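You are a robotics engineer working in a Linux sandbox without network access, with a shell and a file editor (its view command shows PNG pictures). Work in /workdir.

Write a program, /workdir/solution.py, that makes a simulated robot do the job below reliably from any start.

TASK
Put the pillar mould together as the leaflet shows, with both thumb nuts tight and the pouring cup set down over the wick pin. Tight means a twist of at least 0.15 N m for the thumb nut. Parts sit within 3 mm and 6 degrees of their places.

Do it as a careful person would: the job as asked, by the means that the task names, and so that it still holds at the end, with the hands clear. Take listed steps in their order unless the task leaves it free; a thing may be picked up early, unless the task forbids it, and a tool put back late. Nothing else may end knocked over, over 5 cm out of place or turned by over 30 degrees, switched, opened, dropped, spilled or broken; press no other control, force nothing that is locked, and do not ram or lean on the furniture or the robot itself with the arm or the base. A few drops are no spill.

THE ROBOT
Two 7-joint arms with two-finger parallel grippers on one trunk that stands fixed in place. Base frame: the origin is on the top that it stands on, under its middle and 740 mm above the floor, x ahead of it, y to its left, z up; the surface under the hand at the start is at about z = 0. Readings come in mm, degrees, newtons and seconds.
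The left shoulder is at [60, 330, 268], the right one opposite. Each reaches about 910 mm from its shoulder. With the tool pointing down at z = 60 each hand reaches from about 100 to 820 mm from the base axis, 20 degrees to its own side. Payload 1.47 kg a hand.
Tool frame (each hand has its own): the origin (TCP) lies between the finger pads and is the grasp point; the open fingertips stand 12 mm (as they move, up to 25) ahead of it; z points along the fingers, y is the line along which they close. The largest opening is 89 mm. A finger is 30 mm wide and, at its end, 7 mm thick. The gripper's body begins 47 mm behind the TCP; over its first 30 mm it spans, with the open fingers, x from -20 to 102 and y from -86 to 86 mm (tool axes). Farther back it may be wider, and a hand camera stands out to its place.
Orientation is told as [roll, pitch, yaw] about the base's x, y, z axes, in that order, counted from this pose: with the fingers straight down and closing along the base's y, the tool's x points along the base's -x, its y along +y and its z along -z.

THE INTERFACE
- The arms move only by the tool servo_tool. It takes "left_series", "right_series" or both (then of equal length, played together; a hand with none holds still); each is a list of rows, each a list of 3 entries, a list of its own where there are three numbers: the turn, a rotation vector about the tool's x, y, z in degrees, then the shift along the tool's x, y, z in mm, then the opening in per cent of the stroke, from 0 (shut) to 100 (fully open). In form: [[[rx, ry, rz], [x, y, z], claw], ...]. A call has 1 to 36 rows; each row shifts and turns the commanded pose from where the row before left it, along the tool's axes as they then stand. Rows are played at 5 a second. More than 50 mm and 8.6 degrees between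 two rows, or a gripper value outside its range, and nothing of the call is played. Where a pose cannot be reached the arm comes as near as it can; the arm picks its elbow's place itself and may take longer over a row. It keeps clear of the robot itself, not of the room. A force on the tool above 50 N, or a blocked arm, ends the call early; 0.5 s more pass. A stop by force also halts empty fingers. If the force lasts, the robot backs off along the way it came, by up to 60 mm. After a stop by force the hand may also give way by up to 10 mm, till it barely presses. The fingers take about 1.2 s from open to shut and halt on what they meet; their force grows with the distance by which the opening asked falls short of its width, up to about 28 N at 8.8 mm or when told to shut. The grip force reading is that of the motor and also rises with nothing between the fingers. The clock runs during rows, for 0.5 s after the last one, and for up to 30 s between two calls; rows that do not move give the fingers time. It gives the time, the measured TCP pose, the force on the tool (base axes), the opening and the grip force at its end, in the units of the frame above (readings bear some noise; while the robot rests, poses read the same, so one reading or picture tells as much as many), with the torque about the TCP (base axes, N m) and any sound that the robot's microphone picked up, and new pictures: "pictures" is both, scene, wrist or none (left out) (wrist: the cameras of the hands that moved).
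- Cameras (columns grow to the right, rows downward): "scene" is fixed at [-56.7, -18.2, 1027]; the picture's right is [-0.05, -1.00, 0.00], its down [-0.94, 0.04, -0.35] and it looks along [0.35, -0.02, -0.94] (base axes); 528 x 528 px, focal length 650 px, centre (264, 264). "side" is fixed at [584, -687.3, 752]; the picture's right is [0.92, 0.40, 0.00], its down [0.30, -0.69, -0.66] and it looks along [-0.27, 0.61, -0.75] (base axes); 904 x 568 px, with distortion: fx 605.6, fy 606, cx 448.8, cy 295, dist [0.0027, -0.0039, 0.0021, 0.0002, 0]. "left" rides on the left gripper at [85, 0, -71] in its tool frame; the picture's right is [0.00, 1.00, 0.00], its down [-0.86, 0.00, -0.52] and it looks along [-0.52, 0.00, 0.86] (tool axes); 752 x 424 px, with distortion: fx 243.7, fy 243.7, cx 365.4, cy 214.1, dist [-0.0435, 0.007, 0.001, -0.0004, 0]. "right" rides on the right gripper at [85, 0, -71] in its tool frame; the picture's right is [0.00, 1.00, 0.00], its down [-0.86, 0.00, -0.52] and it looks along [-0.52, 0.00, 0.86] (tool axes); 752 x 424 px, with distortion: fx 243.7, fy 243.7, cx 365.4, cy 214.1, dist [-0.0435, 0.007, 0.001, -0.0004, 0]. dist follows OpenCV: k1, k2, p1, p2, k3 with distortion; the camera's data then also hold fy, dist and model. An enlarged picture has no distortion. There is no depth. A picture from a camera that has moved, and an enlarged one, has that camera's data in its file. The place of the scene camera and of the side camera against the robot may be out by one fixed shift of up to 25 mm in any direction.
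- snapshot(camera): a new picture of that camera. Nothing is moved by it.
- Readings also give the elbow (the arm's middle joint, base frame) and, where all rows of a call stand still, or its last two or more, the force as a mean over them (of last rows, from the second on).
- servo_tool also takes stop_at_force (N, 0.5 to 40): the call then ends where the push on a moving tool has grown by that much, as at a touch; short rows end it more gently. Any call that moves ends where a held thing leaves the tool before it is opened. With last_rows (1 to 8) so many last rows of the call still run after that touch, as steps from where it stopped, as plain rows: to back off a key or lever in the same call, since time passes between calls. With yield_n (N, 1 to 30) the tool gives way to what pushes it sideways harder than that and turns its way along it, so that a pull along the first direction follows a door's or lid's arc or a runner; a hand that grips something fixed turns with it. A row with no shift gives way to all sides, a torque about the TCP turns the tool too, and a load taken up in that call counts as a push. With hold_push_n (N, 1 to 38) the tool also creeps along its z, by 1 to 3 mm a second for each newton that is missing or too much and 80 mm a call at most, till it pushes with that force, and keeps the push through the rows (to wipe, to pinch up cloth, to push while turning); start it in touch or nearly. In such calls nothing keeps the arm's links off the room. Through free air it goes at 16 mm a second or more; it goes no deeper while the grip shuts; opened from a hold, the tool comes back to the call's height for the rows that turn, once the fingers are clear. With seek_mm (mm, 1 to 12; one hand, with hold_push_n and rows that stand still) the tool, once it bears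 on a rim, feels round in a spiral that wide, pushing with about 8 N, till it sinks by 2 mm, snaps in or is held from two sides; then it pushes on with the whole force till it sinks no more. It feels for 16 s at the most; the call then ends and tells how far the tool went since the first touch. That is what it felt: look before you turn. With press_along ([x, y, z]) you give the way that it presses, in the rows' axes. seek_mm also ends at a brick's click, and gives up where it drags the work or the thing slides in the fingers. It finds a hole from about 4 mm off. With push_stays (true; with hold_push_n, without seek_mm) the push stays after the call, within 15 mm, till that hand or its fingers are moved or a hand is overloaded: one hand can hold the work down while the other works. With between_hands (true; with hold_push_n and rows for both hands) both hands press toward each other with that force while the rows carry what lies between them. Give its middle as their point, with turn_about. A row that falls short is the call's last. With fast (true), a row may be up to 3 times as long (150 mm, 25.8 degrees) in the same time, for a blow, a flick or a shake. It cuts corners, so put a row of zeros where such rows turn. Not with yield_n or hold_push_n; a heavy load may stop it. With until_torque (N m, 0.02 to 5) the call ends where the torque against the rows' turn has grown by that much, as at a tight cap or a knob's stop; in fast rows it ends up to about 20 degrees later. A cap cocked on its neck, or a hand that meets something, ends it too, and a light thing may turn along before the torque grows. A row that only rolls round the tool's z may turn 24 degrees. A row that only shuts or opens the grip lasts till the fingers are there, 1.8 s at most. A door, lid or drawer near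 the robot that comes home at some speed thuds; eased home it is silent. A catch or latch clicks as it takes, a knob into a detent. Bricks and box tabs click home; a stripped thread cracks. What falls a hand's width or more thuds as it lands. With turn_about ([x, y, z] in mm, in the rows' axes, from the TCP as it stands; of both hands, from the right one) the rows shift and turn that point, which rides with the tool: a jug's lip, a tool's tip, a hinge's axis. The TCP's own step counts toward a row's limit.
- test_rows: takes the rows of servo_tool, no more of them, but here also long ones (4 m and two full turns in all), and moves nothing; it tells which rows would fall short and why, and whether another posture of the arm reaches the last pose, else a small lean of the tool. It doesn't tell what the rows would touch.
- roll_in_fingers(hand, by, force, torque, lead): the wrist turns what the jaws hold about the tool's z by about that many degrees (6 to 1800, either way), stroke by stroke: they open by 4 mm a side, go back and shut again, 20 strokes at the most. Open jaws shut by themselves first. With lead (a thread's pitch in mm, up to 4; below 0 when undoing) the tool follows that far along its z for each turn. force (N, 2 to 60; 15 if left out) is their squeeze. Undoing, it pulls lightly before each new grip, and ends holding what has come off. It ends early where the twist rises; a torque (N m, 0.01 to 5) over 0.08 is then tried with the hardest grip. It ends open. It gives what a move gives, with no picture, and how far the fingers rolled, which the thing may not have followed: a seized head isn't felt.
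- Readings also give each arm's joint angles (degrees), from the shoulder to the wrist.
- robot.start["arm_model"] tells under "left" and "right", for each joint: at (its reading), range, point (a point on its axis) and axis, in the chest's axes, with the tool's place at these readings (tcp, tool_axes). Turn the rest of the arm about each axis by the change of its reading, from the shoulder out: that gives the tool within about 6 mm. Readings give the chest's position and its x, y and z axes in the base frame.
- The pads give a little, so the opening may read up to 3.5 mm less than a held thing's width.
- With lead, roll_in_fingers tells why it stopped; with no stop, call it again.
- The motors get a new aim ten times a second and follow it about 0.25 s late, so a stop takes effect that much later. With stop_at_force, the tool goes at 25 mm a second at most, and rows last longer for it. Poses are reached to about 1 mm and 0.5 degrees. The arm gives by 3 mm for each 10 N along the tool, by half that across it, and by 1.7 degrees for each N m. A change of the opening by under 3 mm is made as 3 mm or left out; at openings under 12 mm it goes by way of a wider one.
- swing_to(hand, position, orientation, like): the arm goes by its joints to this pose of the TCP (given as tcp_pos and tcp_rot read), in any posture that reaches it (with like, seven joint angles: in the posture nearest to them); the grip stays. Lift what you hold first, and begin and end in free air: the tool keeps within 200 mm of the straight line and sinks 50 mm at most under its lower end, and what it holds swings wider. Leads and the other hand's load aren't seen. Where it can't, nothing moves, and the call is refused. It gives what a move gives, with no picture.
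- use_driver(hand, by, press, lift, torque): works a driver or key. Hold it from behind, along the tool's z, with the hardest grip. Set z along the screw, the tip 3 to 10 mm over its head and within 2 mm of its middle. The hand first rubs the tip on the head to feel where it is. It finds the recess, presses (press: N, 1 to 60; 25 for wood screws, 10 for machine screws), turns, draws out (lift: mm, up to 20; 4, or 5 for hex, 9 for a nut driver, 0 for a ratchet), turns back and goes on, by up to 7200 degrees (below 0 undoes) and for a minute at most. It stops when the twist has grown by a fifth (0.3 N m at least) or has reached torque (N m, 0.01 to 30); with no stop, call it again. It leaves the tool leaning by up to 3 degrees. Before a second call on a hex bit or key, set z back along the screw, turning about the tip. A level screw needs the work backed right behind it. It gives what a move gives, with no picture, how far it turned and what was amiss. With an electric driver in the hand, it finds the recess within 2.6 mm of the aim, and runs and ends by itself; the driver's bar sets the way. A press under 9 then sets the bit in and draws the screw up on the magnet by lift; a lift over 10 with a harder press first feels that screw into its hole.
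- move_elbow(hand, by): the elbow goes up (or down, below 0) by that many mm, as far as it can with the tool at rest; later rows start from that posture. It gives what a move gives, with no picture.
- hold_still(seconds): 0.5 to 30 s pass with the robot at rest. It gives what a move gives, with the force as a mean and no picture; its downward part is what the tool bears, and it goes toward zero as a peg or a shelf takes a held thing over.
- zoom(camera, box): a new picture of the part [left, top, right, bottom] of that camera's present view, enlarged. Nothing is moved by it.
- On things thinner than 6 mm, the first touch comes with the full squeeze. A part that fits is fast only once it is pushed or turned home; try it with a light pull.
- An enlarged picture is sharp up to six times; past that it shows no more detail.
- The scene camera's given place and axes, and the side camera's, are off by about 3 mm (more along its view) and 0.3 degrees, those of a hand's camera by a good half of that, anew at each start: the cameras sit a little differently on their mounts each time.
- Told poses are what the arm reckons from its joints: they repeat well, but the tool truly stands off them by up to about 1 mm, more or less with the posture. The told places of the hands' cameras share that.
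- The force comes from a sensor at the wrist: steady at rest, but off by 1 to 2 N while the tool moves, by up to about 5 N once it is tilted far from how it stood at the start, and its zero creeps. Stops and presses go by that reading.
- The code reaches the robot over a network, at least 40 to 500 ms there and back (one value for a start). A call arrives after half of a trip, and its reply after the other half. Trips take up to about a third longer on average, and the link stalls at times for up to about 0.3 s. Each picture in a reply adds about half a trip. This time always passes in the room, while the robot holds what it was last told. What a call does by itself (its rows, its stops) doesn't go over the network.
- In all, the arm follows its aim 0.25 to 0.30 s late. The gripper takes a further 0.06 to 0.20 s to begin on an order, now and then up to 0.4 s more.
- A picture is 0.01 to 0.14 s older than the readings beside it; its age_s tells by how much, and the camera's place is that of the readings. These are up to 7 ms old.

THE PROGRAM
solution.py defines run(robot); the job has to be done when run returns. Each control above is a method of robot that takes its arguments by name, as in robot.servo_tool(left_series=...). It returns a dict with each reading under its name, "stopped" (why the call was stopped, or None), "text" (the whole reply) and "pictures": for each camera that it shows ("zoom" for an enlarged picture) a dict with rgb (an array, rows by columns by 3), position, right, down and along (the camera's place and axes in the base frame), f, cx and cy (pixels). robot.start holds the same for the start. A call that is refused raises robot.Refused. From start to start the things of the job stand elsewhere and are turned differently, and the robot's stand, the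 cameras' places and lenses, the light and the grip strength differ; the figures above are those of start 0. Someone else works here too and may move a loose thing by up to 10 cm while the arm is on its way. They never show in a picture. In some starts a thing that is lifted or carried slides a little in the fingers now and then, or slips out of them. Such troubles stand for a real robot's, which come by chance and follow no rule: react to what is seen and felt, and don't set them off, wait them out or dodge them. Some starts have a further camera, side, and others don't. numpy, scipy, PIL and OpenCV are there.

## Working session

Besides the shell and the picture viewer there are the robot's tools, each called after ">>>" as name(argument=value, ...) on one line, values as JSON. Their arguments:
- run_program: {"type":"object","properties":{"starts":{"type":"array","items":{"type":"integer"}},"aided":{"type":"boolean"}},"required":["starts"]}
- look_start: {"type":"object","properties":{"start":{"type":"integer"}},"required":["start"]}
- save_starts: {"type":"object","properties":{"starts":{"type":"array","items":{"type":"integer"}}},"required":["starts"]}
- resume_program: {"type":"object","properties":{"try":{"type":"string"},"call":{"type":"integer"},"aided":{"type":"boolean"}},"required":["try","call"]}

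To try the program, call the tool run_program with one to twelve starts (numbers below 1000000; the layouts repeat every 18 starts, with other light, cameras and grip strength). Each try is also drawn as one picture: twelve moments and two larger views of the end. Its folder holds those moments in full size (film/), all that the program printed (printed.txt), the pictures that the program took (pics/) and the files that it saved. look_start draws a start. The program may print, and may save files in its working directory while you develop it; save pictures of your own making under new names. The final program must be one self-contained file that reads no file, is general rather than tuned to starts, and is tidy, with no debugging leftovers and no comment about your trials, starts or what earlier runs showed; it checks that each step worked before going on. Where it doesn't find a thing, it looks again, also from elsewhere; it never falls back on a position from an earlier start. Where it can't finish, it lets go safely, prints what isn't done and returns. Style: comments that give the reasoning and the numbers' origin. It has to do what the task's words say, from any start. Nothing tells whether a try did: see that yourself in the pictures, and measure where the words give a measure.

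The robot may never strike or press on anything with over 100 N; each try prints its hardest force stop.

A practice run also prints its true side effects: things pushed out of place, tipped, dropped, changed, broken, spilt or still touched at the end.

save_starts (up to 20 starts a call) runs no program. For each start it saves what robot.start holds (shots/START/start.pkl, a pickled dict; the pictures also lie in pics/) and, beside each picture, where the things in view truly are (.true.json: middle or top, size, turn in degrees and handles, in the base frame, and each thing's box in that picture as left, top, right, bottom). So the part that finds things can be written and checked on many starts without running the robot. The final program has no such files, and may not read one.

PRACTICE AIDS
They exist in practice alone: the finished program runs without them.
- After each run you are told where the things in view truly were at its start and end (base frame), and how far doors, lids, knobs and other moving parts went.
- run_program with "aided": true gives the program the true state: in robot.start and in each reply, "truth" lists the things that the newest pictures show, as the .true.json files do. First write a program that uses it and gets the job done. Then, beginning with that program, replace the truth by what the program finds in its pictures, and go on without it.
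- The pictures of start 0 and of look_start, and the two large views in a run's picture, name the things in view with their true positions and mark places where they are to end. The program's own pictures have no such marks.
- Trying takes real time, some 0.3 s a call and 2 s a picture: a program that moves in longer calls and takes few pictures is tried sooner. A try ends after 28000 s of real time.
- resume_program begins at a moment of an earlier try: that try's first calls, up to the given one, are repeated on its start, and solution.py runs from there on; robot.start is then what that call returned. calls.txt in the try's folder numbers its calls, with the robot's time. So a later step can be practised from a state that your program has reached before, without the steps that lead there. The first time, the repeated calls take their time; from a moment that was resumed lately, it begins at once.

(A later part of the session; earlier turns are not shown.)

```bash
cd /workdir; cat src/60_rig.py src/80_job.py
```

```text
# ----------------------------------------------------------------------------------------
# Long moves
# ----------------------------------------------------------------------------------------

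# Poses for the left hand (x, y, z, yaw); the right hand's are their mirror images.
PARKING = (440, 400, 400, 180)
# The cameras look toward the robot, then toward each other, then away from the robot.
LOOKOUTS = [(400, 220, 330, 180), (430, 260, 300, 270), (360, 200, 300, 45)]


class Rig:
    """Both hands and the bench before them. One hand works while the other is parked."""

    def __init__(self, robot):
        self.hands = [Hand(robot, "right"), Hand(robot, "left")]
        for hand, other in zip(self.hands, self.hands[::-1]):
            hand.other = other
            hand.parked = next(hand.arm.postures(hand.own(*PARKING)))
        self.bench = Bench(self.hands)

    @staticmethod
    def above(hand, tool):
        return raised(tool, hand.load and hand.load.at(tool))

    def rise(self, hand):
        if not alike(self.above(hand, hand.aim), hand.aim, 5, 1):
            hand.move(self.above(hand, hand.aim))

    def swing_over(self, hand, tool):
        """Go to the travelling height above tool, in a posture that leads straight down to it."""
        planner, top = Planner(self.bench), self.above(hand, tool)
        self.rise(hand)
        joints, _ = planner.way_down(hand, top, tool, hand.other.joints)
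        try:
            if joints is None:
                raise OutOfReach(f"the {hand.name} arm has no posture for a pose")
            if abs(joints - hand.joints).max() < 4:
                hand.move(top)
            elif not self.swing_clear_of_things(planner, hand, top, joints):
                raise OutOfReach(f"the {hand.name} arm finds no way to a pose")
            if not alike(top, tool, 30, 1) and not hand.reaches(tool):
                raise OutOfReach(f"the {hand.name} arm cannot come down there")
        except OutOfReach:
            hand.shunned.append(tool)
            if hand.load:
                hand.shunned.append(hand.load.origin @ hand.load.grasp.pose)
            raise

    @staticmethod
    def swing_clear_of_things(planner, hand, goal, joints):
        """Swing straight to the posture if that way is open, else through a pose high up."""
        if planner.swing_clear(hand, hand.joints, joints) and hand.swing(goal, joints):
            return True
        vias = [(via, posture) for via in (hand.own(*LOOKOUTS[0]), hand.own(*PARKING))
                for posture in hand.arm.postures(via)]
        vias.sort(key=lambda via: -planner.swing_clear(hand, hand.joints, via[1])
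                  - planner.swing_clear(hand, via[1], joints))
        return any(hand.swing(*via) and hand.swing(goal, joints) for via in vias[:3])

    def travel(self, hand, goal):
        if not alike(hand.aim, goal, 0.1, 0.1):
            self.swing_over(hand, goal)
        if not alike(hand.aim, goal, 0.1, 0.1):
            hand.move(goal)

    def park(self, hand):
        self.travel(hand, hand.own(*PARKING))

    def viewpoints(self, hand, point):
        """Poses from which the hand sees the point from all round, in the order of its wrist.

        It stands right over the point, or farther out where the arm cannot fold that much.
        """
        planner, found = Planner(self.bench), []
        outward = unit((point - hand.arm.shoulder) * (1, 1, 0))
        for distance in (0, 50, 100, -60):
            for yaw in range(0, 360, 20):
                tool = pointing_down((*(point + distance * outward)[:2], 195), yaw)
                joints, _ = planner.way_down(hand, tool, tool, hand.other.parked)
                # The camera looks back past the fingers, toward the tool's -x.
                if (joints is not None and not hand.shuns(tool)
                        and distance * outward @ tool[:3, 0] > -20
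                        and gripper_gap(tool, STROKE, planner.cloud) > 10):
                    found.append((joints[6], tool))
            if len(found) > 5:
                break
        return [tool for _, tool in sorted(found, key=lambda item: item[0])]

    def look_round(self, hand, points, margin):
        """Close views of the points from three sides, as far as the hand gets there."""
        self.park(hand.other)
        poses, views = self.viewpoints(hand, np.mean(points, axis=0)), []
        for index in sorted({int(share * len(poses)) for share in (0.15, 0.5, 0.85) if poses}):
            with contextlib.suppress(OutOfReach):
                self.travel(hand, poses[index])
                views.append(hand.look_at(points, margin))
        return views

    def go_across(self, hand, point, tool):
        """Go where the point is seen from well aside of tool's camera."""
        for pose in sorted(self.viewpoints(hand, point), key=lambda pose: abs(
                angle_between(pose[:3, 0], tool[:3, 0] - tool[:3, 2]) - 75)):
            with contextlib.suppress(OutOfReach):
                return self.travel(hand, pose)

    def look_across(self, hand, part, tool):
        """A close view of the part that, together with one from tool, gives height and tilt."""
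        self.go_across(hand, part.middle, tool)
        return hand.look_at(part.corners, 15)
# ----------------------------------------------------------------------------------------
# The job
# ----------------------------------------------------------------------------------------

TIGHT = 0.21  # N m: the task's 0.15 with room for the sensor's error; much more makes the pads slip
MOST_SETBACKS = 8  # at any one task
RUN_UP = 20.0  # the fingers go this far along their own length to a part, and from it
# Where a part does not go in, it is tried at these offsets: along the line of sight, in
# which the pictures are least sure, and across it. Each chamfer takes up about 1.5 mm.
POKES = [(0, 0), (1.5, 0), (-1.5, 0), (0, 1.5), (0, -1.5), (3.2, 0), (-3.2, 0), (0, 3), (0, -3)]


class Job:
    def __init__(self, robot):
        self.robot, self.rig = robot, Rig(robot)
        self.scout, self.bench, self.hands = Scout(self.rig), self.rig.bench, self.rig.hands
        self.calibrated = self.checked = False
        self.unsure = False  # whether things may have moved since they were last looked over
        self.tight = set()  # of steps

    def tasks(self):
        """What is left to do, in the leaflet's order: (words, action, its arguments)."""
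        tasks = [] if self.calibrated else [("find the parts", self.get_bearings)]
        for step in STEPS:
            if step not in self.bench.fitted:
                tasks.append((f"fit the {step.name}", self.fit_part, step))
            if step.shape is NUT and step not in self.tight:
                tasks.append((f"tighten the {step.name}", self.tighten, step))
        return tasks + ([] if self.checked else [("check the wick pin", self.check_pin)])

    def run(self):
        try:
            self.work()
            print("The mould is put together, both nuts are tight and the cup is on.")
        except GiveUp as reason:
            print(f"Giving up: {reason}. Not done: {', '.join(task[0] for task in self.tasks())}.")
        self.withdraw()

    def work(self):
        setbacks, mending = collections.Counter(), False
        while self.tasks():
            words, action, *arguments = self.tasks()[0]
            try:
                if mending:
                    self.recover()
                    mending = False
                else:
                    action(*arguments)
            except (Setback, self.robot.Refused) as setback:
                print(f"Setback while trying to {words}: {setback}.")
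                mending = True
                self.unsure |= (not isinstance(setback, OutOfReach)
                                or any(hand.load for hand in self.hands))
                setbacks[words] += 1
                if setbacks[words] > MOST_SETBACKS:
                    raise GiveUp("too many setbacks") from None

    # -- tasks ----------------------------------------------------------------------------

    def get_bearings(self):
        self.scout.find_base()
        for hand in self.hands[::-1]:
            self.scout.calibrate(hand)
        self.bench.site, self.calibrated = self.bench.base.pose, True
        self.scout.survey()

    def fit_part(self, step):
        lean = np.zeros(3)  # of the wick pin's top, over which the cup has to go
        if step.shape is CUP:
            lean[:2] = self.scout.sight_pin()[0].axis[:2] * PIN_LENGTH
        hand, seat = self.fetch(step)
        try:
            self.insert(hand, step, seat, lean)
        except Setback:
            # A part that slips out right over its place may well land on it.
            hand.rest(1.5)
            if hand.load or math.dist(place(hand.pose)[:2], place(self.bench.base.pose)[:2]) > 70:
                raise
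        self.release(hand)
        if not self.scout.inspect(step, seat):
            raise Setback(f"the {step.name} is not on its seat")

    def tighten(self, step):
        """Run the nut down its stud till it takes the torque, and check that it is down."""
        bench, seat = self.bench, shift(0, 0, -THREAD_LENGTH) @ step.seats[0]
        down, planner = Part(NUT, bench.base.pose @ seat), Planner(bench, without=step)
        hand, grasp = min(itertools.product(self.hands, grasps_from_above(NUT)), key=lambda way:
                          planner.cost(way[0], down, way[1])
                          + math.dist(place(way[0].pose), down.middle) / 100)
        self.rig.park(hand.other)
        self.rig.swing_over(hand, down.pose @ grasp.pose)
        hand.set_opening(grasp.width + 12)
        height = bench.fitted[step][2, 3] - seat[2, 3]
        for _ in range(8):  # a call makes about two and a half turns
            self.scout.sight_base(hand)  # the strokes may walk the mould over the board
            lowest = place(bench.base.pose @ seat @ grasp.pose)
            # The fingers follow the thread down, but have to stay clear of the plate.
            tool = pointing_down(lowest + max(height, 2) * Z, heading(-hand.aim[:3, 0]))
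            hand.move(at_height(tool, hand.aim[2, 3]))
            if not hand.feel(tool, 6):
                raise Setback(f"the fingers touched something beside the {step.name}")
            tight = hand.roll(1800, TIGHT)
            height = hand.pose[2, 3] - lowest[2]
            if tight:
                break
        self.rig.rise(hand)
        if not (self.scout.inspect(step, seat) and tight
                and bench.fitted[step][2, 3] < seat[2, 3] + 2):
            raise Setback(f"the {step.name} has not come down tight on the plate")
        if step.name.startswith("second"):  # it has drawn the plate down: try the first again
            self.tight.clear()
        self.tight.add(step)

    def check_pin(self):
        """The cup slides on the wick pin, and must not have drawn it up."""
        if not self.scout.pin_is_down():
            self.bench.fitted.pop(STEPS[0])
            raise GiveUp("the wick pin has been drawn out of its hole")
        self.checked = True

    # -- fetching -------------------------------------------------------------------------

    def free_seats(self, step):
        taken = [apply(pose, step.shape.middle) for done, pose in self.bench.fitted.items()
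                 if done.shape is step.shape]
        return [seat for seat in step.seats
                if all(math.dist(apply(seat, step.shape.middle), spot) > 10 for spot in taken)]

    def plan(self, step, parts):
        """The best (cost, hand, grasp, seat, part) for the step; no hand if there is none."""
        def fitting(part, seats):
            return *Planner(self.bench, part).fitting(self.hands, part, seats), part

        seats = self.free_seats(step)
        if step.shape is HALF and len(parts) == len(seats) == 2:
            # The wrists turn less than a full turn, so it matters which half goes on which side.
            pairs = [[fitting(part, [seat]) for part, seat in zip(parts, order)]
                     for order in (seats, seats[::-1])]
            plans = min(pairs, key=lambda pair: sum(min(plan[0], 50) for plan in pair))
        else:
            plans = [fitting(part, seats) for part in parts]
        return min(plans, key=lambda plan: plan[0])

    def fetch(self, step):
        """Take a part for the step, standing it up first if need be. Returns hand and seat."""
        for _ in range(6):
            parts = [part for part in self.bench.loose if part.shape is step.shape]
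            if not parts:
                raise Setback(f"the {step.name} is not to be found")
            # One that has fallen on the mould would be in the other's way.
            parts = [part for part in parts if self.bench.on_mould(part)] or parts
            _, hand, grasp, seat, part = self.plan(step, parts)
            if hand is None and step.shape is PIN and part.tilt > 70:  # its ends are alike
                part.turn_over()
                _, hand, grasp, seat, part = self.plan(step, parts)
            if hand is None:
                self.stage(parts)
            elif self.pick(hand, part, grasp):
                return hand, seat
        raise Setback(f"the {step.name} does not come to lie so that it can be fitted")

    def stage(self, parts):
        for part in sorted(parts, key=lambda part: part.tilt):
            plan = Planner(self.bench, part).staging(self.hands, part)
            if plan:
                hand, grasp, goal = plan
                if self.pick(hand, part, grasp):
                    self.set_down(hand, goal.pose, settled(goal))
                return
        for part in parts:
            if not part.views:
                return self.scout.doubt(part, part)
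        for hand in self.hands:  # what failed before deserves another chance now
            hand.shunned.clear()
        raise Setback(f"no hand gets at the {parts[0].shape.name}")

    def pick(self, hand, part, grasp):
        """Look at the part closely and take it; False if it lies so that the grasp won't do."""
        def tool(back=0.0):
            pose = part.pose @ grasp.pose
            if angle_between(pose[:3, 2], -Z) < 2.5:  # no more than the error of the pictures
                pose = about(place(pose), least_turn(pose[:3, 2], -Z)) @ pose
            return pose @ shift(0, 0, -back)

        def poised():
            """Above the part's top, from where the fingers come down and then go straight in."""
            gap = lowest_point(tool(RUN_UP)) - part.skin[:, 2].max()
            return shift(0, 0, max(0, 12 - gap)) @ tool(RUN_UP)

        def will_do():
            return (alike(tool(), planned, 15, 12)
                    and Planner(self.bench, part).room(tool(), grasp.width) > 0.5)

        name, planned = part.shape.name, tool()
        self.rig.park(hand.other)
        views = [self.rig.look_across(hand, part, tool())]
        if not (self.scout.confirm(part, views, 8) and will_do()):
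            return False
        self.rig.swing_over(hand, tool())
        hand.set_opening(grasp.width + PLAY)
        if not hand.feel(poised(), 4, step=10):
            hand.shunned.append(tool())
            raise Setback(f"something is in the way above the {name}")
        views.append(hand.look_at(part.corners, 10))
        if not (self.scout.confirm(part, views, 4) and will_do()):
            return False
        hand.move(poised())
        if hand.feel(tool(RUN_UP), 4):
            hand.feel(tool(), 4)
        if math.dist(place(hand.pose), place(tool())) > 3:
            hand.shunned.append(tool())
            raise Setback(f"the fingers touched something beside the {name}")
        if part.shape is PIN and part.tilt > 25 and not grasp.tip[:2].any():
            # The fingertips have to bear on what the pin lies on, or they ride over it.
            hand.feel(shift(0, 0, -5) @ hand.aim, 3)
            hand.play([shift(0, 0, -1.2) @ hand.aim])
        hand.set_opening(0)
        # A rubber half gives by 4 mm.
        if not max(grasp.width - 5.5, 1.5) < hand.width < grasp.width + 1.3:
            hand.set_opening(grasp.width + PLAY)
            raise Setback(f"the fingers did not close on the {name}")
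        hand.load = Load(part, grasp, hand.pose, hand.width)
        self.bench.loose.remove(part)
        if not hand.feel(shift(0, 0, 30) @ hand.aim, 15):
            raise Setback(f"the {name} does not come free")
        return True

    # -- placing --------------------------------------------------------------------------

    def insert(self, hand, step, seat, lean):
        bench = self.bench

        def tool(height, aside=0.0):
            return bench.base.pose @ seat @ shift(0, aside, height) @ inverse(hand.load.pose)

        def sight():
            self.scout.sight_load(hand)
            if hand.faces(place(bench.base.pose) + BASE_TOP * Z):  # a leaning hand may not
                self.scout.sight_base(hand)

        def lower(goal):
            """Straight over the goal first, then down to it."""
            hand.move(at_height(goal, max(goal[2, 3], hand.aim[2, 3])))
            if not hand.feel(goal, 4):
                raise Setback(f"the {step.name} touched something above its place")

        # A half comes down a little outward, clear of its mate.
        aside, hover = 3.0 * (step.shape is HALF), step.entry + 9
        self.rig.swing_over(hand, tool(0, aside))
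        sight()
        if step.shape is PIN:
            # How far the pin stands out of the fingers is felt on the floor beside its hole.
            lower(tool(hover + 20, 9))
            if hand.feel(tool(step.entry - 25, 9), 2):
                raise Setback("the wick pin does not reach the floor of the pocket")
            felt = at_height(hand.load.at(hand.pose).pose, BOARD_TOP + POCKET_FLOOR)
            hand.load.pose = inverse(hand.pose) @ felt
            hand.move(tool(hover, 9))
        lower(tool(hover, aside))
        ahead = unit((place(hand.pose @ hand.load.pose) - apply(hand.pose, CAMERA)) * (1, 1, 0))
        # A nut that hangs on its stud by friction drops to the thread once it is let go.
        gates = [(step.entry, 0, step.entry - 2.5 if step.shape is NUT else 1.5, np.eye(4))]
        if step.shape is CUP:
            # Over the pin's top first. From then on it stays on the pin, or it would draw it out.
            gates = [(step.entry, step.entry - 10, 1.5, shift(lean)), (7, 0, 1.5, np.eye(4))]
        for entry, end, tolerance, lead in gates:
            for along, across in POKES:
                sight()
                offset = lead @ shift(along * ahead + across * np.cross(Z, ahead))
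                bias = hand.home_in(offset @ tool(entry + 1.5), place(hand.load.pose), step.push)
                if bias is not None:
                    hand.feel(bias @ offset @ tool(end - 3), step.push, step=2.5)
                if hand.pose[2, 3] < tool(end + tolerance)[2, 3]:
                    break
                hand.move(at_height(hand.aim, tool(entry + 7.5)[2, 3]))
            else:
                if entry == step.entry:
                    raise Setback(f"the {step.name} does not go home")

    def set_down(self, hand, pose, result):
        """Lower the load toward that pose till it touches, and let go."""
        tool = pose @ inverse(hand.load.pose)
        self.rig.swing_over(hand, tool)
        hand.feel(shift(0, 0, -6) @ tool, 3)
        self.bench.loose.append(result)
        self.release(hand)

    def release(self, hand):
        if hand.load:
            width, hand.load = hand.load.grasp.width, None
            hand.set_opening(width + PLAY)
            hand.feel(hand.aim @ shift(0, 0, -RUN_UP - 10), 8, step=10)
        self.rig.rise(hand)

    # -- setbacks -------------------------------------------------------------------------

    def empty_hands(self):
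        """Put back what a hand still holds, and bring both up to the travelling height."""
        for hand in self.hands:
            if hand.load:
                origin = Part(hand.load.shape, hand.load.origin)
                self.set_down(hand, origin.pose, origin)
            self.rig.rise(hand)

    def recover(self):
        """Look everything over: a part may have landed on its seat, or knocked another one off."""
        self.empty_hands()
        scout, fitted = self.scout, self.bench.fitted
        if self.calibrated and self.unsure:
            scout.find_base()
            scout.survey()
            done = [step for step in STEPS if step in fitted]
            for step in [step for step in STEPS if step not in fitted][:1]:
                for seat in self.free_seats(step)[:1 + (step.shape is HALF)]:
                    if scout.missing(step.shape):
                        scout.inspect(step, seat)
                if scout.missing(step.shape):
                    scout.hunt(step.shape)
            for step in done:
                if step.shape is done[-1].shape and not step.shape.is_round:
                    scout.inspect(step, fitted[step])
        self.unsure = False

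    def withdraw(self):
        """Leave with the hands empty and clear, whatever has happened."""
        for action in (self.empty_hands, self.empty_hands,
                       *(functools.partial(self.rig.park, hand) for hand in self.hands)):
            try:
                action()
            except (Setback, self.robot.Refused) as setback:
                print(f"Setback while withdrawing: {setback}.")


def run(robot):
    Job(robot).run()
```

```bash
cd /workdir; cat src/70_scout.py
```

```text
# ----------------------------------------------------------------------------------------
# The leaflet's steps
# ----------------------------------------------------------------------------------------

class Step:
    """One part of the leaflet. seats are its equally good poses in the base's frame; entry is
    how far above its seat it first meets the mould; push is the force that seats it."""

    def __init__(self, name, shape, seats, entry, push):
        self.name, self.shape, self.seats, self.entry, self.push = name, shape, seats, entry, push


def at_level(z, step, x=0.0):
    """Seats at z above the pocket's floor, turned in steps of so many degrees."""
    return [shift(x, 0, POCKET_FLOOR + z) @ spin for spin in around(step)]


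HOLE_DEPTH = 15.0    # of the pin's hole, as felt with the pin
THREAD_LENGTH = 6.5  # a nut drops freely to this far above the plate, as counted in turns
# The pocket is 1.2 mm wider than both halves; they share that play.
HALF_SEATS = [seat @ shift(0, 0.25, 0) for seat in at_level(0, 180)]
# The collar lies on the halves' shoulders, the plate on their tops, the cup 7 deep in the plate.
STEPS = [
    Step("wick pin", PIN, at_level(-HOLE_DEPTH, 30), HOLE_DEPTH, 4),
    Step("first mould half", HALF, HALF_SEATS, 8, 8),
    Step("second mould half", HALF, HALF_SEATS, 8, 8),
    Step("clamp collar", COLLAR, at_level(40, 180), 40, 8),
    Step("top plate", PLATE, at_level(80, 180), 23, 8),
    Step("first thumb nut", NUT, at_level(88 + THREAD_LENGTH, 30, STUD_SPAN), 8.5, 10),
    Step("second thumb nut", NUT, at_level(88 + THREAD_LENGTH, 30, -STUD_SPAN), 8.5, 10),
    Step("pouring cup", CUP, at_level(81, 30), 29, 4),
]


# ----------------------------------------------------------------------------------------
# Finding things
# ----------------------------------------------------------------------------------------

class Scout:
    """Keeps the picture of the bench up to date."""

    def __init__(self, rig):
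        self.rig, self.bench, self.hands = rig, rig.bench, rig.hands
        self.disproved = []  # parts as they were wrongly thought to lie
        self.patches = []    # (colour, place) of what the last survey could not make out

    def look_out(self, lookout):
        # A hand that has reached across to the other's side has to make way first.
        for hand in sorted(self.hands, key=lambda hand: hand.side * hand.pose[1, 3]):
            self.rig.travel(hand, hand.own(*lookout))
            if hand.claw < 100:  # shut fingers stand in the middle of the picture
                hand.set_opening(STROKE)
        return {hand: hand.look_around() for hand in self.hands}

    @staticmethod
    def likely_places(model, views, area):
        """The best few (hand, guess) for a part that is known by its edges alone."""
        guesses = [(score, hand, guess) for hand, view in views.items()
                   for score, guess in poses_by_edges(model, view, area)]
        for _, hand, guess in sorted(guesses, key=lambda item: -item[0])[:5]:
            yield hand, guess

    def find_base(self):
        """Make sure that the base is where it was, or else find it."""
        bench, model = self.bench, Part(BASE, shift(0, 0, BOARD_TOP))
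        for lookout in LOOKOUTS:
            views = self.look_out(lookout)
            for hand, guess in itertools.chain(
                    [(hand, bench.base) for hand in views if bench.base],
                    self.likely_places(model, views, (160, -350, 600, 350))):
                stack = [Part(step.shape, guess.pose @ seat) for step, seat in bench.fitted.items()]
                base, share = fit(guess, [hand.look_at(guess.corners, 20)], RESTING, 8, stack)
                if share > 0.5:
                    bench.set_base(resting(BASE, turn(Z, heading(base.pose[:3, 0])), base.middle,
                                           BOARD_TOP))
                    return
        raise GiveUp("the mould base is not to be seen")

    def calibrate(self, hand):
        """Find how the camera sits on the hand, from three sides of the base, which stays put."""
        views = self.rig.look_round(hand, self.bench.base.skin[::20], 8)
        if len(views) < 3:
            raise Setback(f"the {hand.name} hand does not get round the mould base")
        base, share = fit(self.bench.base, views, LEVEL, 8, calibrate=hand.camera)
        if share < 0.6:
            hand.camera.fix = np.eye(4)
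            raise Setback("the pictures of the base do not agree")
        self.bench.set_base(base)

    def sight_base(self, hand, *on_it):
        """Measure the base from where the hand is: it may have been shifted, and the arm's
        small errors vary with its posture."""
        bench = self.bench
        view = hand.look_at(bench.base.skin[::20], 8)
        held = [hand.load.at(view.tool)] if hand.load else []
        others = [*bench.parts(without=bench.base), *held, *on_it]
        base, share = fit(bench.base, [view], LEVEL, 3, others)
        if share < 0.8:
            base, share = max((base, share), fit(bench.base, [view], LEVEL, 12, others),
                              key=lambda result: result[1])
        if share < 0.5:
            raise Setback("the mould base is not where it was")
        bench.set_base(base)
        return view

    def look_over_mould(self):
        """Bring the nearer hand to where it sees the mould well, unless one is there."""
        middle = self.bench.base.middle
        hand = min(self.hands, key=lambda hand: math.dist(place(hand.pose), middle))
        if math.dist(place(hand.pose), (*middle[:2], 195)) > 70 or hand.pose[2, 2] > -0.95:
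            self.rig.park(hand.other)
            self.rig.go_across(hand, middle, hand.pose)
        return hand

    def sight_pin(self):
        """The wick pin, which may lean by 2 degrees in its hole, and two views of it."""
        bench, hand = self.bench, self.look_over_mould()
        first, first_base = self.sight_base(hand), bench.base.pose
        self.rig.go_across(hand, bench.base.middle, hand.pose)
        views = [first, self.sight_base(hand)]
        first.told = bench.base.pose @ inverse(first_base) @ first.told  # now both agree on the base
        foot, others = place(bench.in_mould(STEPS[0]).pose), bench.parts(without=STEPS[0])
        pin, _ = max((fit(Part(PIN, shift(foot) @ turn(X, a) @ turn(Y, b)), views,
                          (0.1, 0.1, 0.1, 0.7, 0.7, 0.1), 2.2, others, frame=shift(foot))
                      for a, b in itertools.product((0, 0.9, -0.9, 1.8, -1.8), repeat=2)
                      if math.hypot(a, b) < 2.2),
                     key=lambda result: result[1])
        return pin, views

    def pin_is_down(self):
        """Whether the wick pin ends where it should, and not a hole's depth higher."""
        pin, views = self.sight_pin()
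        others = self.bench.parts(without=STEPS[0])
        high, _ = fit(pin.moved(shift(HOLE_DEPTH * pin.axis)), views, (1,) * 6, 1.8, others)
        beyond = np.concatenate([edges.hits(high.pose)[edges.local[:, 2] > PIN_LENGTH - 11] for edges
                                 in (Edges(high, view, others, 0.7, False) for view in views)])
        return beyond.sum() < 0.75 * max(len(beyond), 20)

    def missing(self, shape):
        return (sum(step.shape is shape for step in STEPS)
                - sum(part.shape is shape for part in self.bench.parts()))

    def survey(self):
        """Find the loose parts, from one lookout after the other till none is missing."""
        known, self.bench.loose, self.patches = self.bench.loose, [], []
        for lookout in LOOKOUTS:
            views = self.look_out(lookout)
            known = [part for part in known if not self.recognise(part, views)]
            self.patches += [(part.shape.colour, part.middle) for part in known]
            self.find_stand(views)
            self.find_coloured(views)
            self.find_plate(views)
            if not any(self.missing(step.shape) for step in STEPS):
                return

    def review(self, part, views, reach):
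        """A part's pose after new views, and the share of its edges that these bear out."""
        others = self.bench.parts(without=part)
        found, share = refit(part, part.views + views, reach, others)
        if part.views:
            found.views, share = part.views, fit(found, views, (0.5,) * 6, 1.8, others)[1]
        return found, share

    def recognise(self, part, views):
        """Whether the part is seen to lie as it did; it is then noted."""
        for hand in sorted(views, key=lambda hand: math.dist(views[hand].eye, part.middle)):
            if self.missing(part.shape):
                found, share = self.review(part, [hand.look_at(part.corners, 10)], 4)
                if share > (0.6 if part.shape is PIN else 0.75):
                    self.note(found)
                    return True
        return False

    def fits_in(self, part):
        """Whether there is room for the part there, above the table and beside the known ones."""
        bench = self.bench
        return part.middle[2] > bench.support(part.middle) - 2 and not any(
            other.shape.contains(apply(inverse(other.pose), part.skin)).mean() > 0.3
            or other.shape is part.shape and math.dist(other.middle, part.middle) < 10
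            for other in bench.parts())

    def note(self, part):
        """Add a part to the loose ones, unless that place is taken by a known one."""
        bench = self.bench
        if not self.missing(part.shape) or not self.fits_in(part):
            return
        if part.shape in (PIN, COLLAR, PLATE) and part.tilt > 90:  # both ways up are alike
            part.turn_over()
        part.pose = bench.bedded(part)
        bench.loose.append(part)
        if part.shape in (COLLAR, PLATE) and not bench.fitted:  # these are laid out on two bars
            for x in (42, -42):
                bar = Part(BAR, at_height(levelled(part).pose @ shift(x, 0, 0), BOARD_TOP))
                if all(math.dist(bar.middle, prop.middle) > 10 for prop in bench.props):
                    bench.props.append(bar)

    def glimpse(self, part):
        """Note a part that one picture suggests, unless a closer look has disproved that before."""
        if not any(other.shape is part.shape and math.dist(other.middle, part.middle) < 15
                   for other in self.disproved):
            self.note(part)

    def search_area(self):
        x, y = place(self.bench.site)[:2]
        return 60, y - 480, x + 240, y + 480

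    def find_stand(self, views):
        """Find the wick pin in its stand, 3 mm above the board. The stand is fixed to that."""
        def holds_pin(stand):
            return self.recognise(Part(PIN, stand.pose @ shift(0, 0, 3)), views)

        props, model = self.bench.props, Part(STAND, shift(0, 0, BOARD_TOP))
        known = [prop for prop in props if prop.shape is STAND]
        if known:
            holds_pin(known[0])
        elif self.missing(PIN):
            for hand, guess in self.likely_places(model, views, self.search_area()):
                stand, share = fit(guess, [hand.look_at(guess.corners, 20)], LEVEL, 6)
                props.append(stand)  # it hides the pin's foot
                if share > 0.6 and holds_pin(stand):
                    return
                props.remove(stand)

    def find_coloured(self, views):
        bench = self.bench
        for shapes, z in (([HALF], 40), ([COLLAR], 20), ([NUT, CUP], 20)):
            tried = []
            while any(map(self.missing, shapes)):
                spots = [(math.dist(point, view.eye), hand, point) for hand, view in views.items()
                         for point, area in blobs(view, shapes[0].colour, z, bench.parts())
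                         if area > 100 and bench.may_hold_a_part(point)
                         and all(h is not hand or math.dist(point, p) > 10 for h, p in tried)]
                if not spots:
                    break
                _, hand, point = min(spots, key=lambda spot: spot[0])
                tried.append((hand, point))
                view = hand.look_at(point, shapes[-1].radius + 25)
                part, score = max((pose_by_colour(shape, [view], point[:2], bench.support,
                                                  bench.parts()) for shape in shapes),
                                  key=lambda result: result[1])
                if score > 0.62:
                    self.glimpse(part)
                else:
                    self.patches.append((shapes[0].colour, point))

    def find_plate(self, views):
        """The plate is as grey as the board, so it is known by its edges alone."""
        if not self.missing(PLATE):
            return
        model = Part(PLATE, shift(0, 0, BOARD_TOP + 4))  # on its bars or on the board
        for hand, guess in self.likely_places(model, views, self.search_area()):
            if self.missing(PLATE):
                part, share = fit(guess, [hand.look_at(guess.corners, 20)], (10, 10, 6, 2, 2, 10),
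                                  6, self.bench.parts())
                if share > 0.6:
                    self.glimpse(part)

    def examine(self, shape, spot, radius, guesses=()):
        """Look all round a spot for a part that may lie any way at all, and then all round
        what is found there, more closely. True if that shows the part."""
        known, points, margin = self.bench.parts(), [np.r_[spot[:2], 40]], radius
        for least_share in (0.5, 0.6):
            spot, views = np.mean(points, axis=0), []
            for hand in sorted(self.hands, key=lambda hand: -hand.side * spot[1]):
                if len(views) < 2:
                    views += self.rig.look_round(hand, points, margin)
            if len(views) < 2:
                return False
            guesses = [*guesses, *search(shape, views, self.bench, spot, radius)]
            results = [refit(guess, views, 4, known) for guess in guesses if self.fits_in(guess)]
            for part, share in sorted(results, key=lambda result: -result[1]):
                part, ends = slid_along(part, views, known) if shape is PIN else (part, True)
                if ends and share > least_share:
                    break
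            else:
                return False
            points, margin, radius, guesses = part.corners, 25, shape.radius + 25, [part]
        part, _ = refit(part, views, 2, known)
        part.views = views
        self.note(part)
        return part in self.bench.loose

    def hunt(self, shape):
        """Search closely where a part was lost, where its colour shows, and then everywhere."""
        bench, searched = self.bench, []
        spots = [hand.lost_at for hand in self.hands if hand.lost_at is not None]
        for hand in self.hands:
            hand.lost_at = None
        spots += [point for colour, point in self.patches if colour == shape.colour]
        spots += [apply(bench.site, (x, y, 0))
                  for y in (0, -170) for x in (0, 180, -180, 360, -360)]
        for spot in spots:
            if all(math.dist(spot[:2], other[:2]) > 50 for other in searched):
                searched.append(spot)
                if self.examine(shape, spot, 125):
                    return

    def confirm(self, part, views, reach):
        """Refine a loose part's pose from close views. If they leave doubt, the part is looked
        for anew from all round, and False returned."""
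        found, share = self.review(part, views, reach)
        if share > (0.5 if part.views or part.shape is PIN else 0.72):
            part.pose = self.bench.bedded(found)
            return True
        self.doubt(part, found)
        return False

    def doubt(self, part, guess):
        """Forget how a loose part was thought to lie, and find it anew from all round."""
        self.bench.loose.remove(part)
        if not self.examine(part.shape, part.middle, part.shape.radius + 50, [guess]):
            self.disproved.append(part)
            raise Setback(f"the {part.shape.name} is not where it was")

    def sight_load(self, hand):
        """Measure how the load sits in the fingers now: it may have slid or pivoted."""
        load = hand.load
        skin = load.at(hand.pose).skin[::10]
        view = hand.look_at([skin, skin - 15 * Z], 8)
        pads, held = view.tool @ shift(0, 0, 15), view.tool @ load.pose @ load.squash()
        # A long thin pin looks the same at any depth, so it gets less leeway.
        spread = (0.3, 1, 0.3, 0.5, 0.1, 0.1) if load.shape is PIN else (3, 1, 3, 0.5, 5, 0.5)
        guesses = [(held, 1)] + [
            (shift(-drop * Z) @ pads @ turn(Y, angle) @ inverse(pads) @ held, 4)
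            for angle in (0, 10, -10, 22, -22) for drop in (0, 5, -5, 10, -10, 17, 24)]
        best, best_share = None, 0.45
        for guess, reach in guesses:
            part, share = fit(Part(load.shape, guess), [view], spread, reach, self.bench.parts(),
                              frame=pads)
            if share > best_share + 0.03:
                best, best_share = part, share
            if share > 0.78:
                break
        if best:
            load.pose = inverse(view.tool) @ best.pose @ inverse(load.squash())
        elif load.shape is not PIN:  # held crosswise, the pin hides behind the fingers
            raise Setback(f"the {load.shape.name} is not in the fingers as it should be")

    def inspect(self, step, seat):
        """Check that the step's part is on that seat, and keep account of it.

        The limits leave a third of the task's 3 mm and 6 degrees to the pictures' error.
        """
        bench, hand = self.bench, self.look_over_mould()
        bench.fitted.pop(step, None)
        self.sight_base(hand, Part(step.shape, bench.base.pose @ seat))
        guess, others = Part(step.shape, bench.base.pose @ seat), bench.parts()
        views = [hand.look_at(guess.corners, 10)]
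        for attempt in range(3):
            if attempt == 1:
                views.append(self.rig.look_across(hand, guess, hand.pose))
            if attempt == 2:
                part, share = fit(guess, views, FREE, 12, others)
            elif step.shape is PIN:
                part, share = refit(guess, views, 3, others)
            else:
                part, share = fit(guess, views, (2, 2, 2, 2, 2, 2), 3, others)
            if step.shape is NUT:  # it may sit anywhere on its thread
                top = step.seats[0][2, 3]
                seat = at_height(seat, np.clip(part.pose[2, 3] - BOARD_TOP,
                                               top - THREAD_LENGTH, top))
            nominal = Part(step.shape, bench.base.pose @ seat)
            error = rotation_vector(inverse(nominal.pose) @ part.pose)[:3 - step.shape.is_round]
            limit = 3 if step.shape is PIN else 2  # the cup will set a leaning pin upright
            if (share > 0.6 and math.dist(part.middle, nominal.middle) < limit
                    and np.linalg.norm(error) < 4):
                bench.fitted[step] = seat
                return True
        if share > 0.6:
            self.note(part)
        return False
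```

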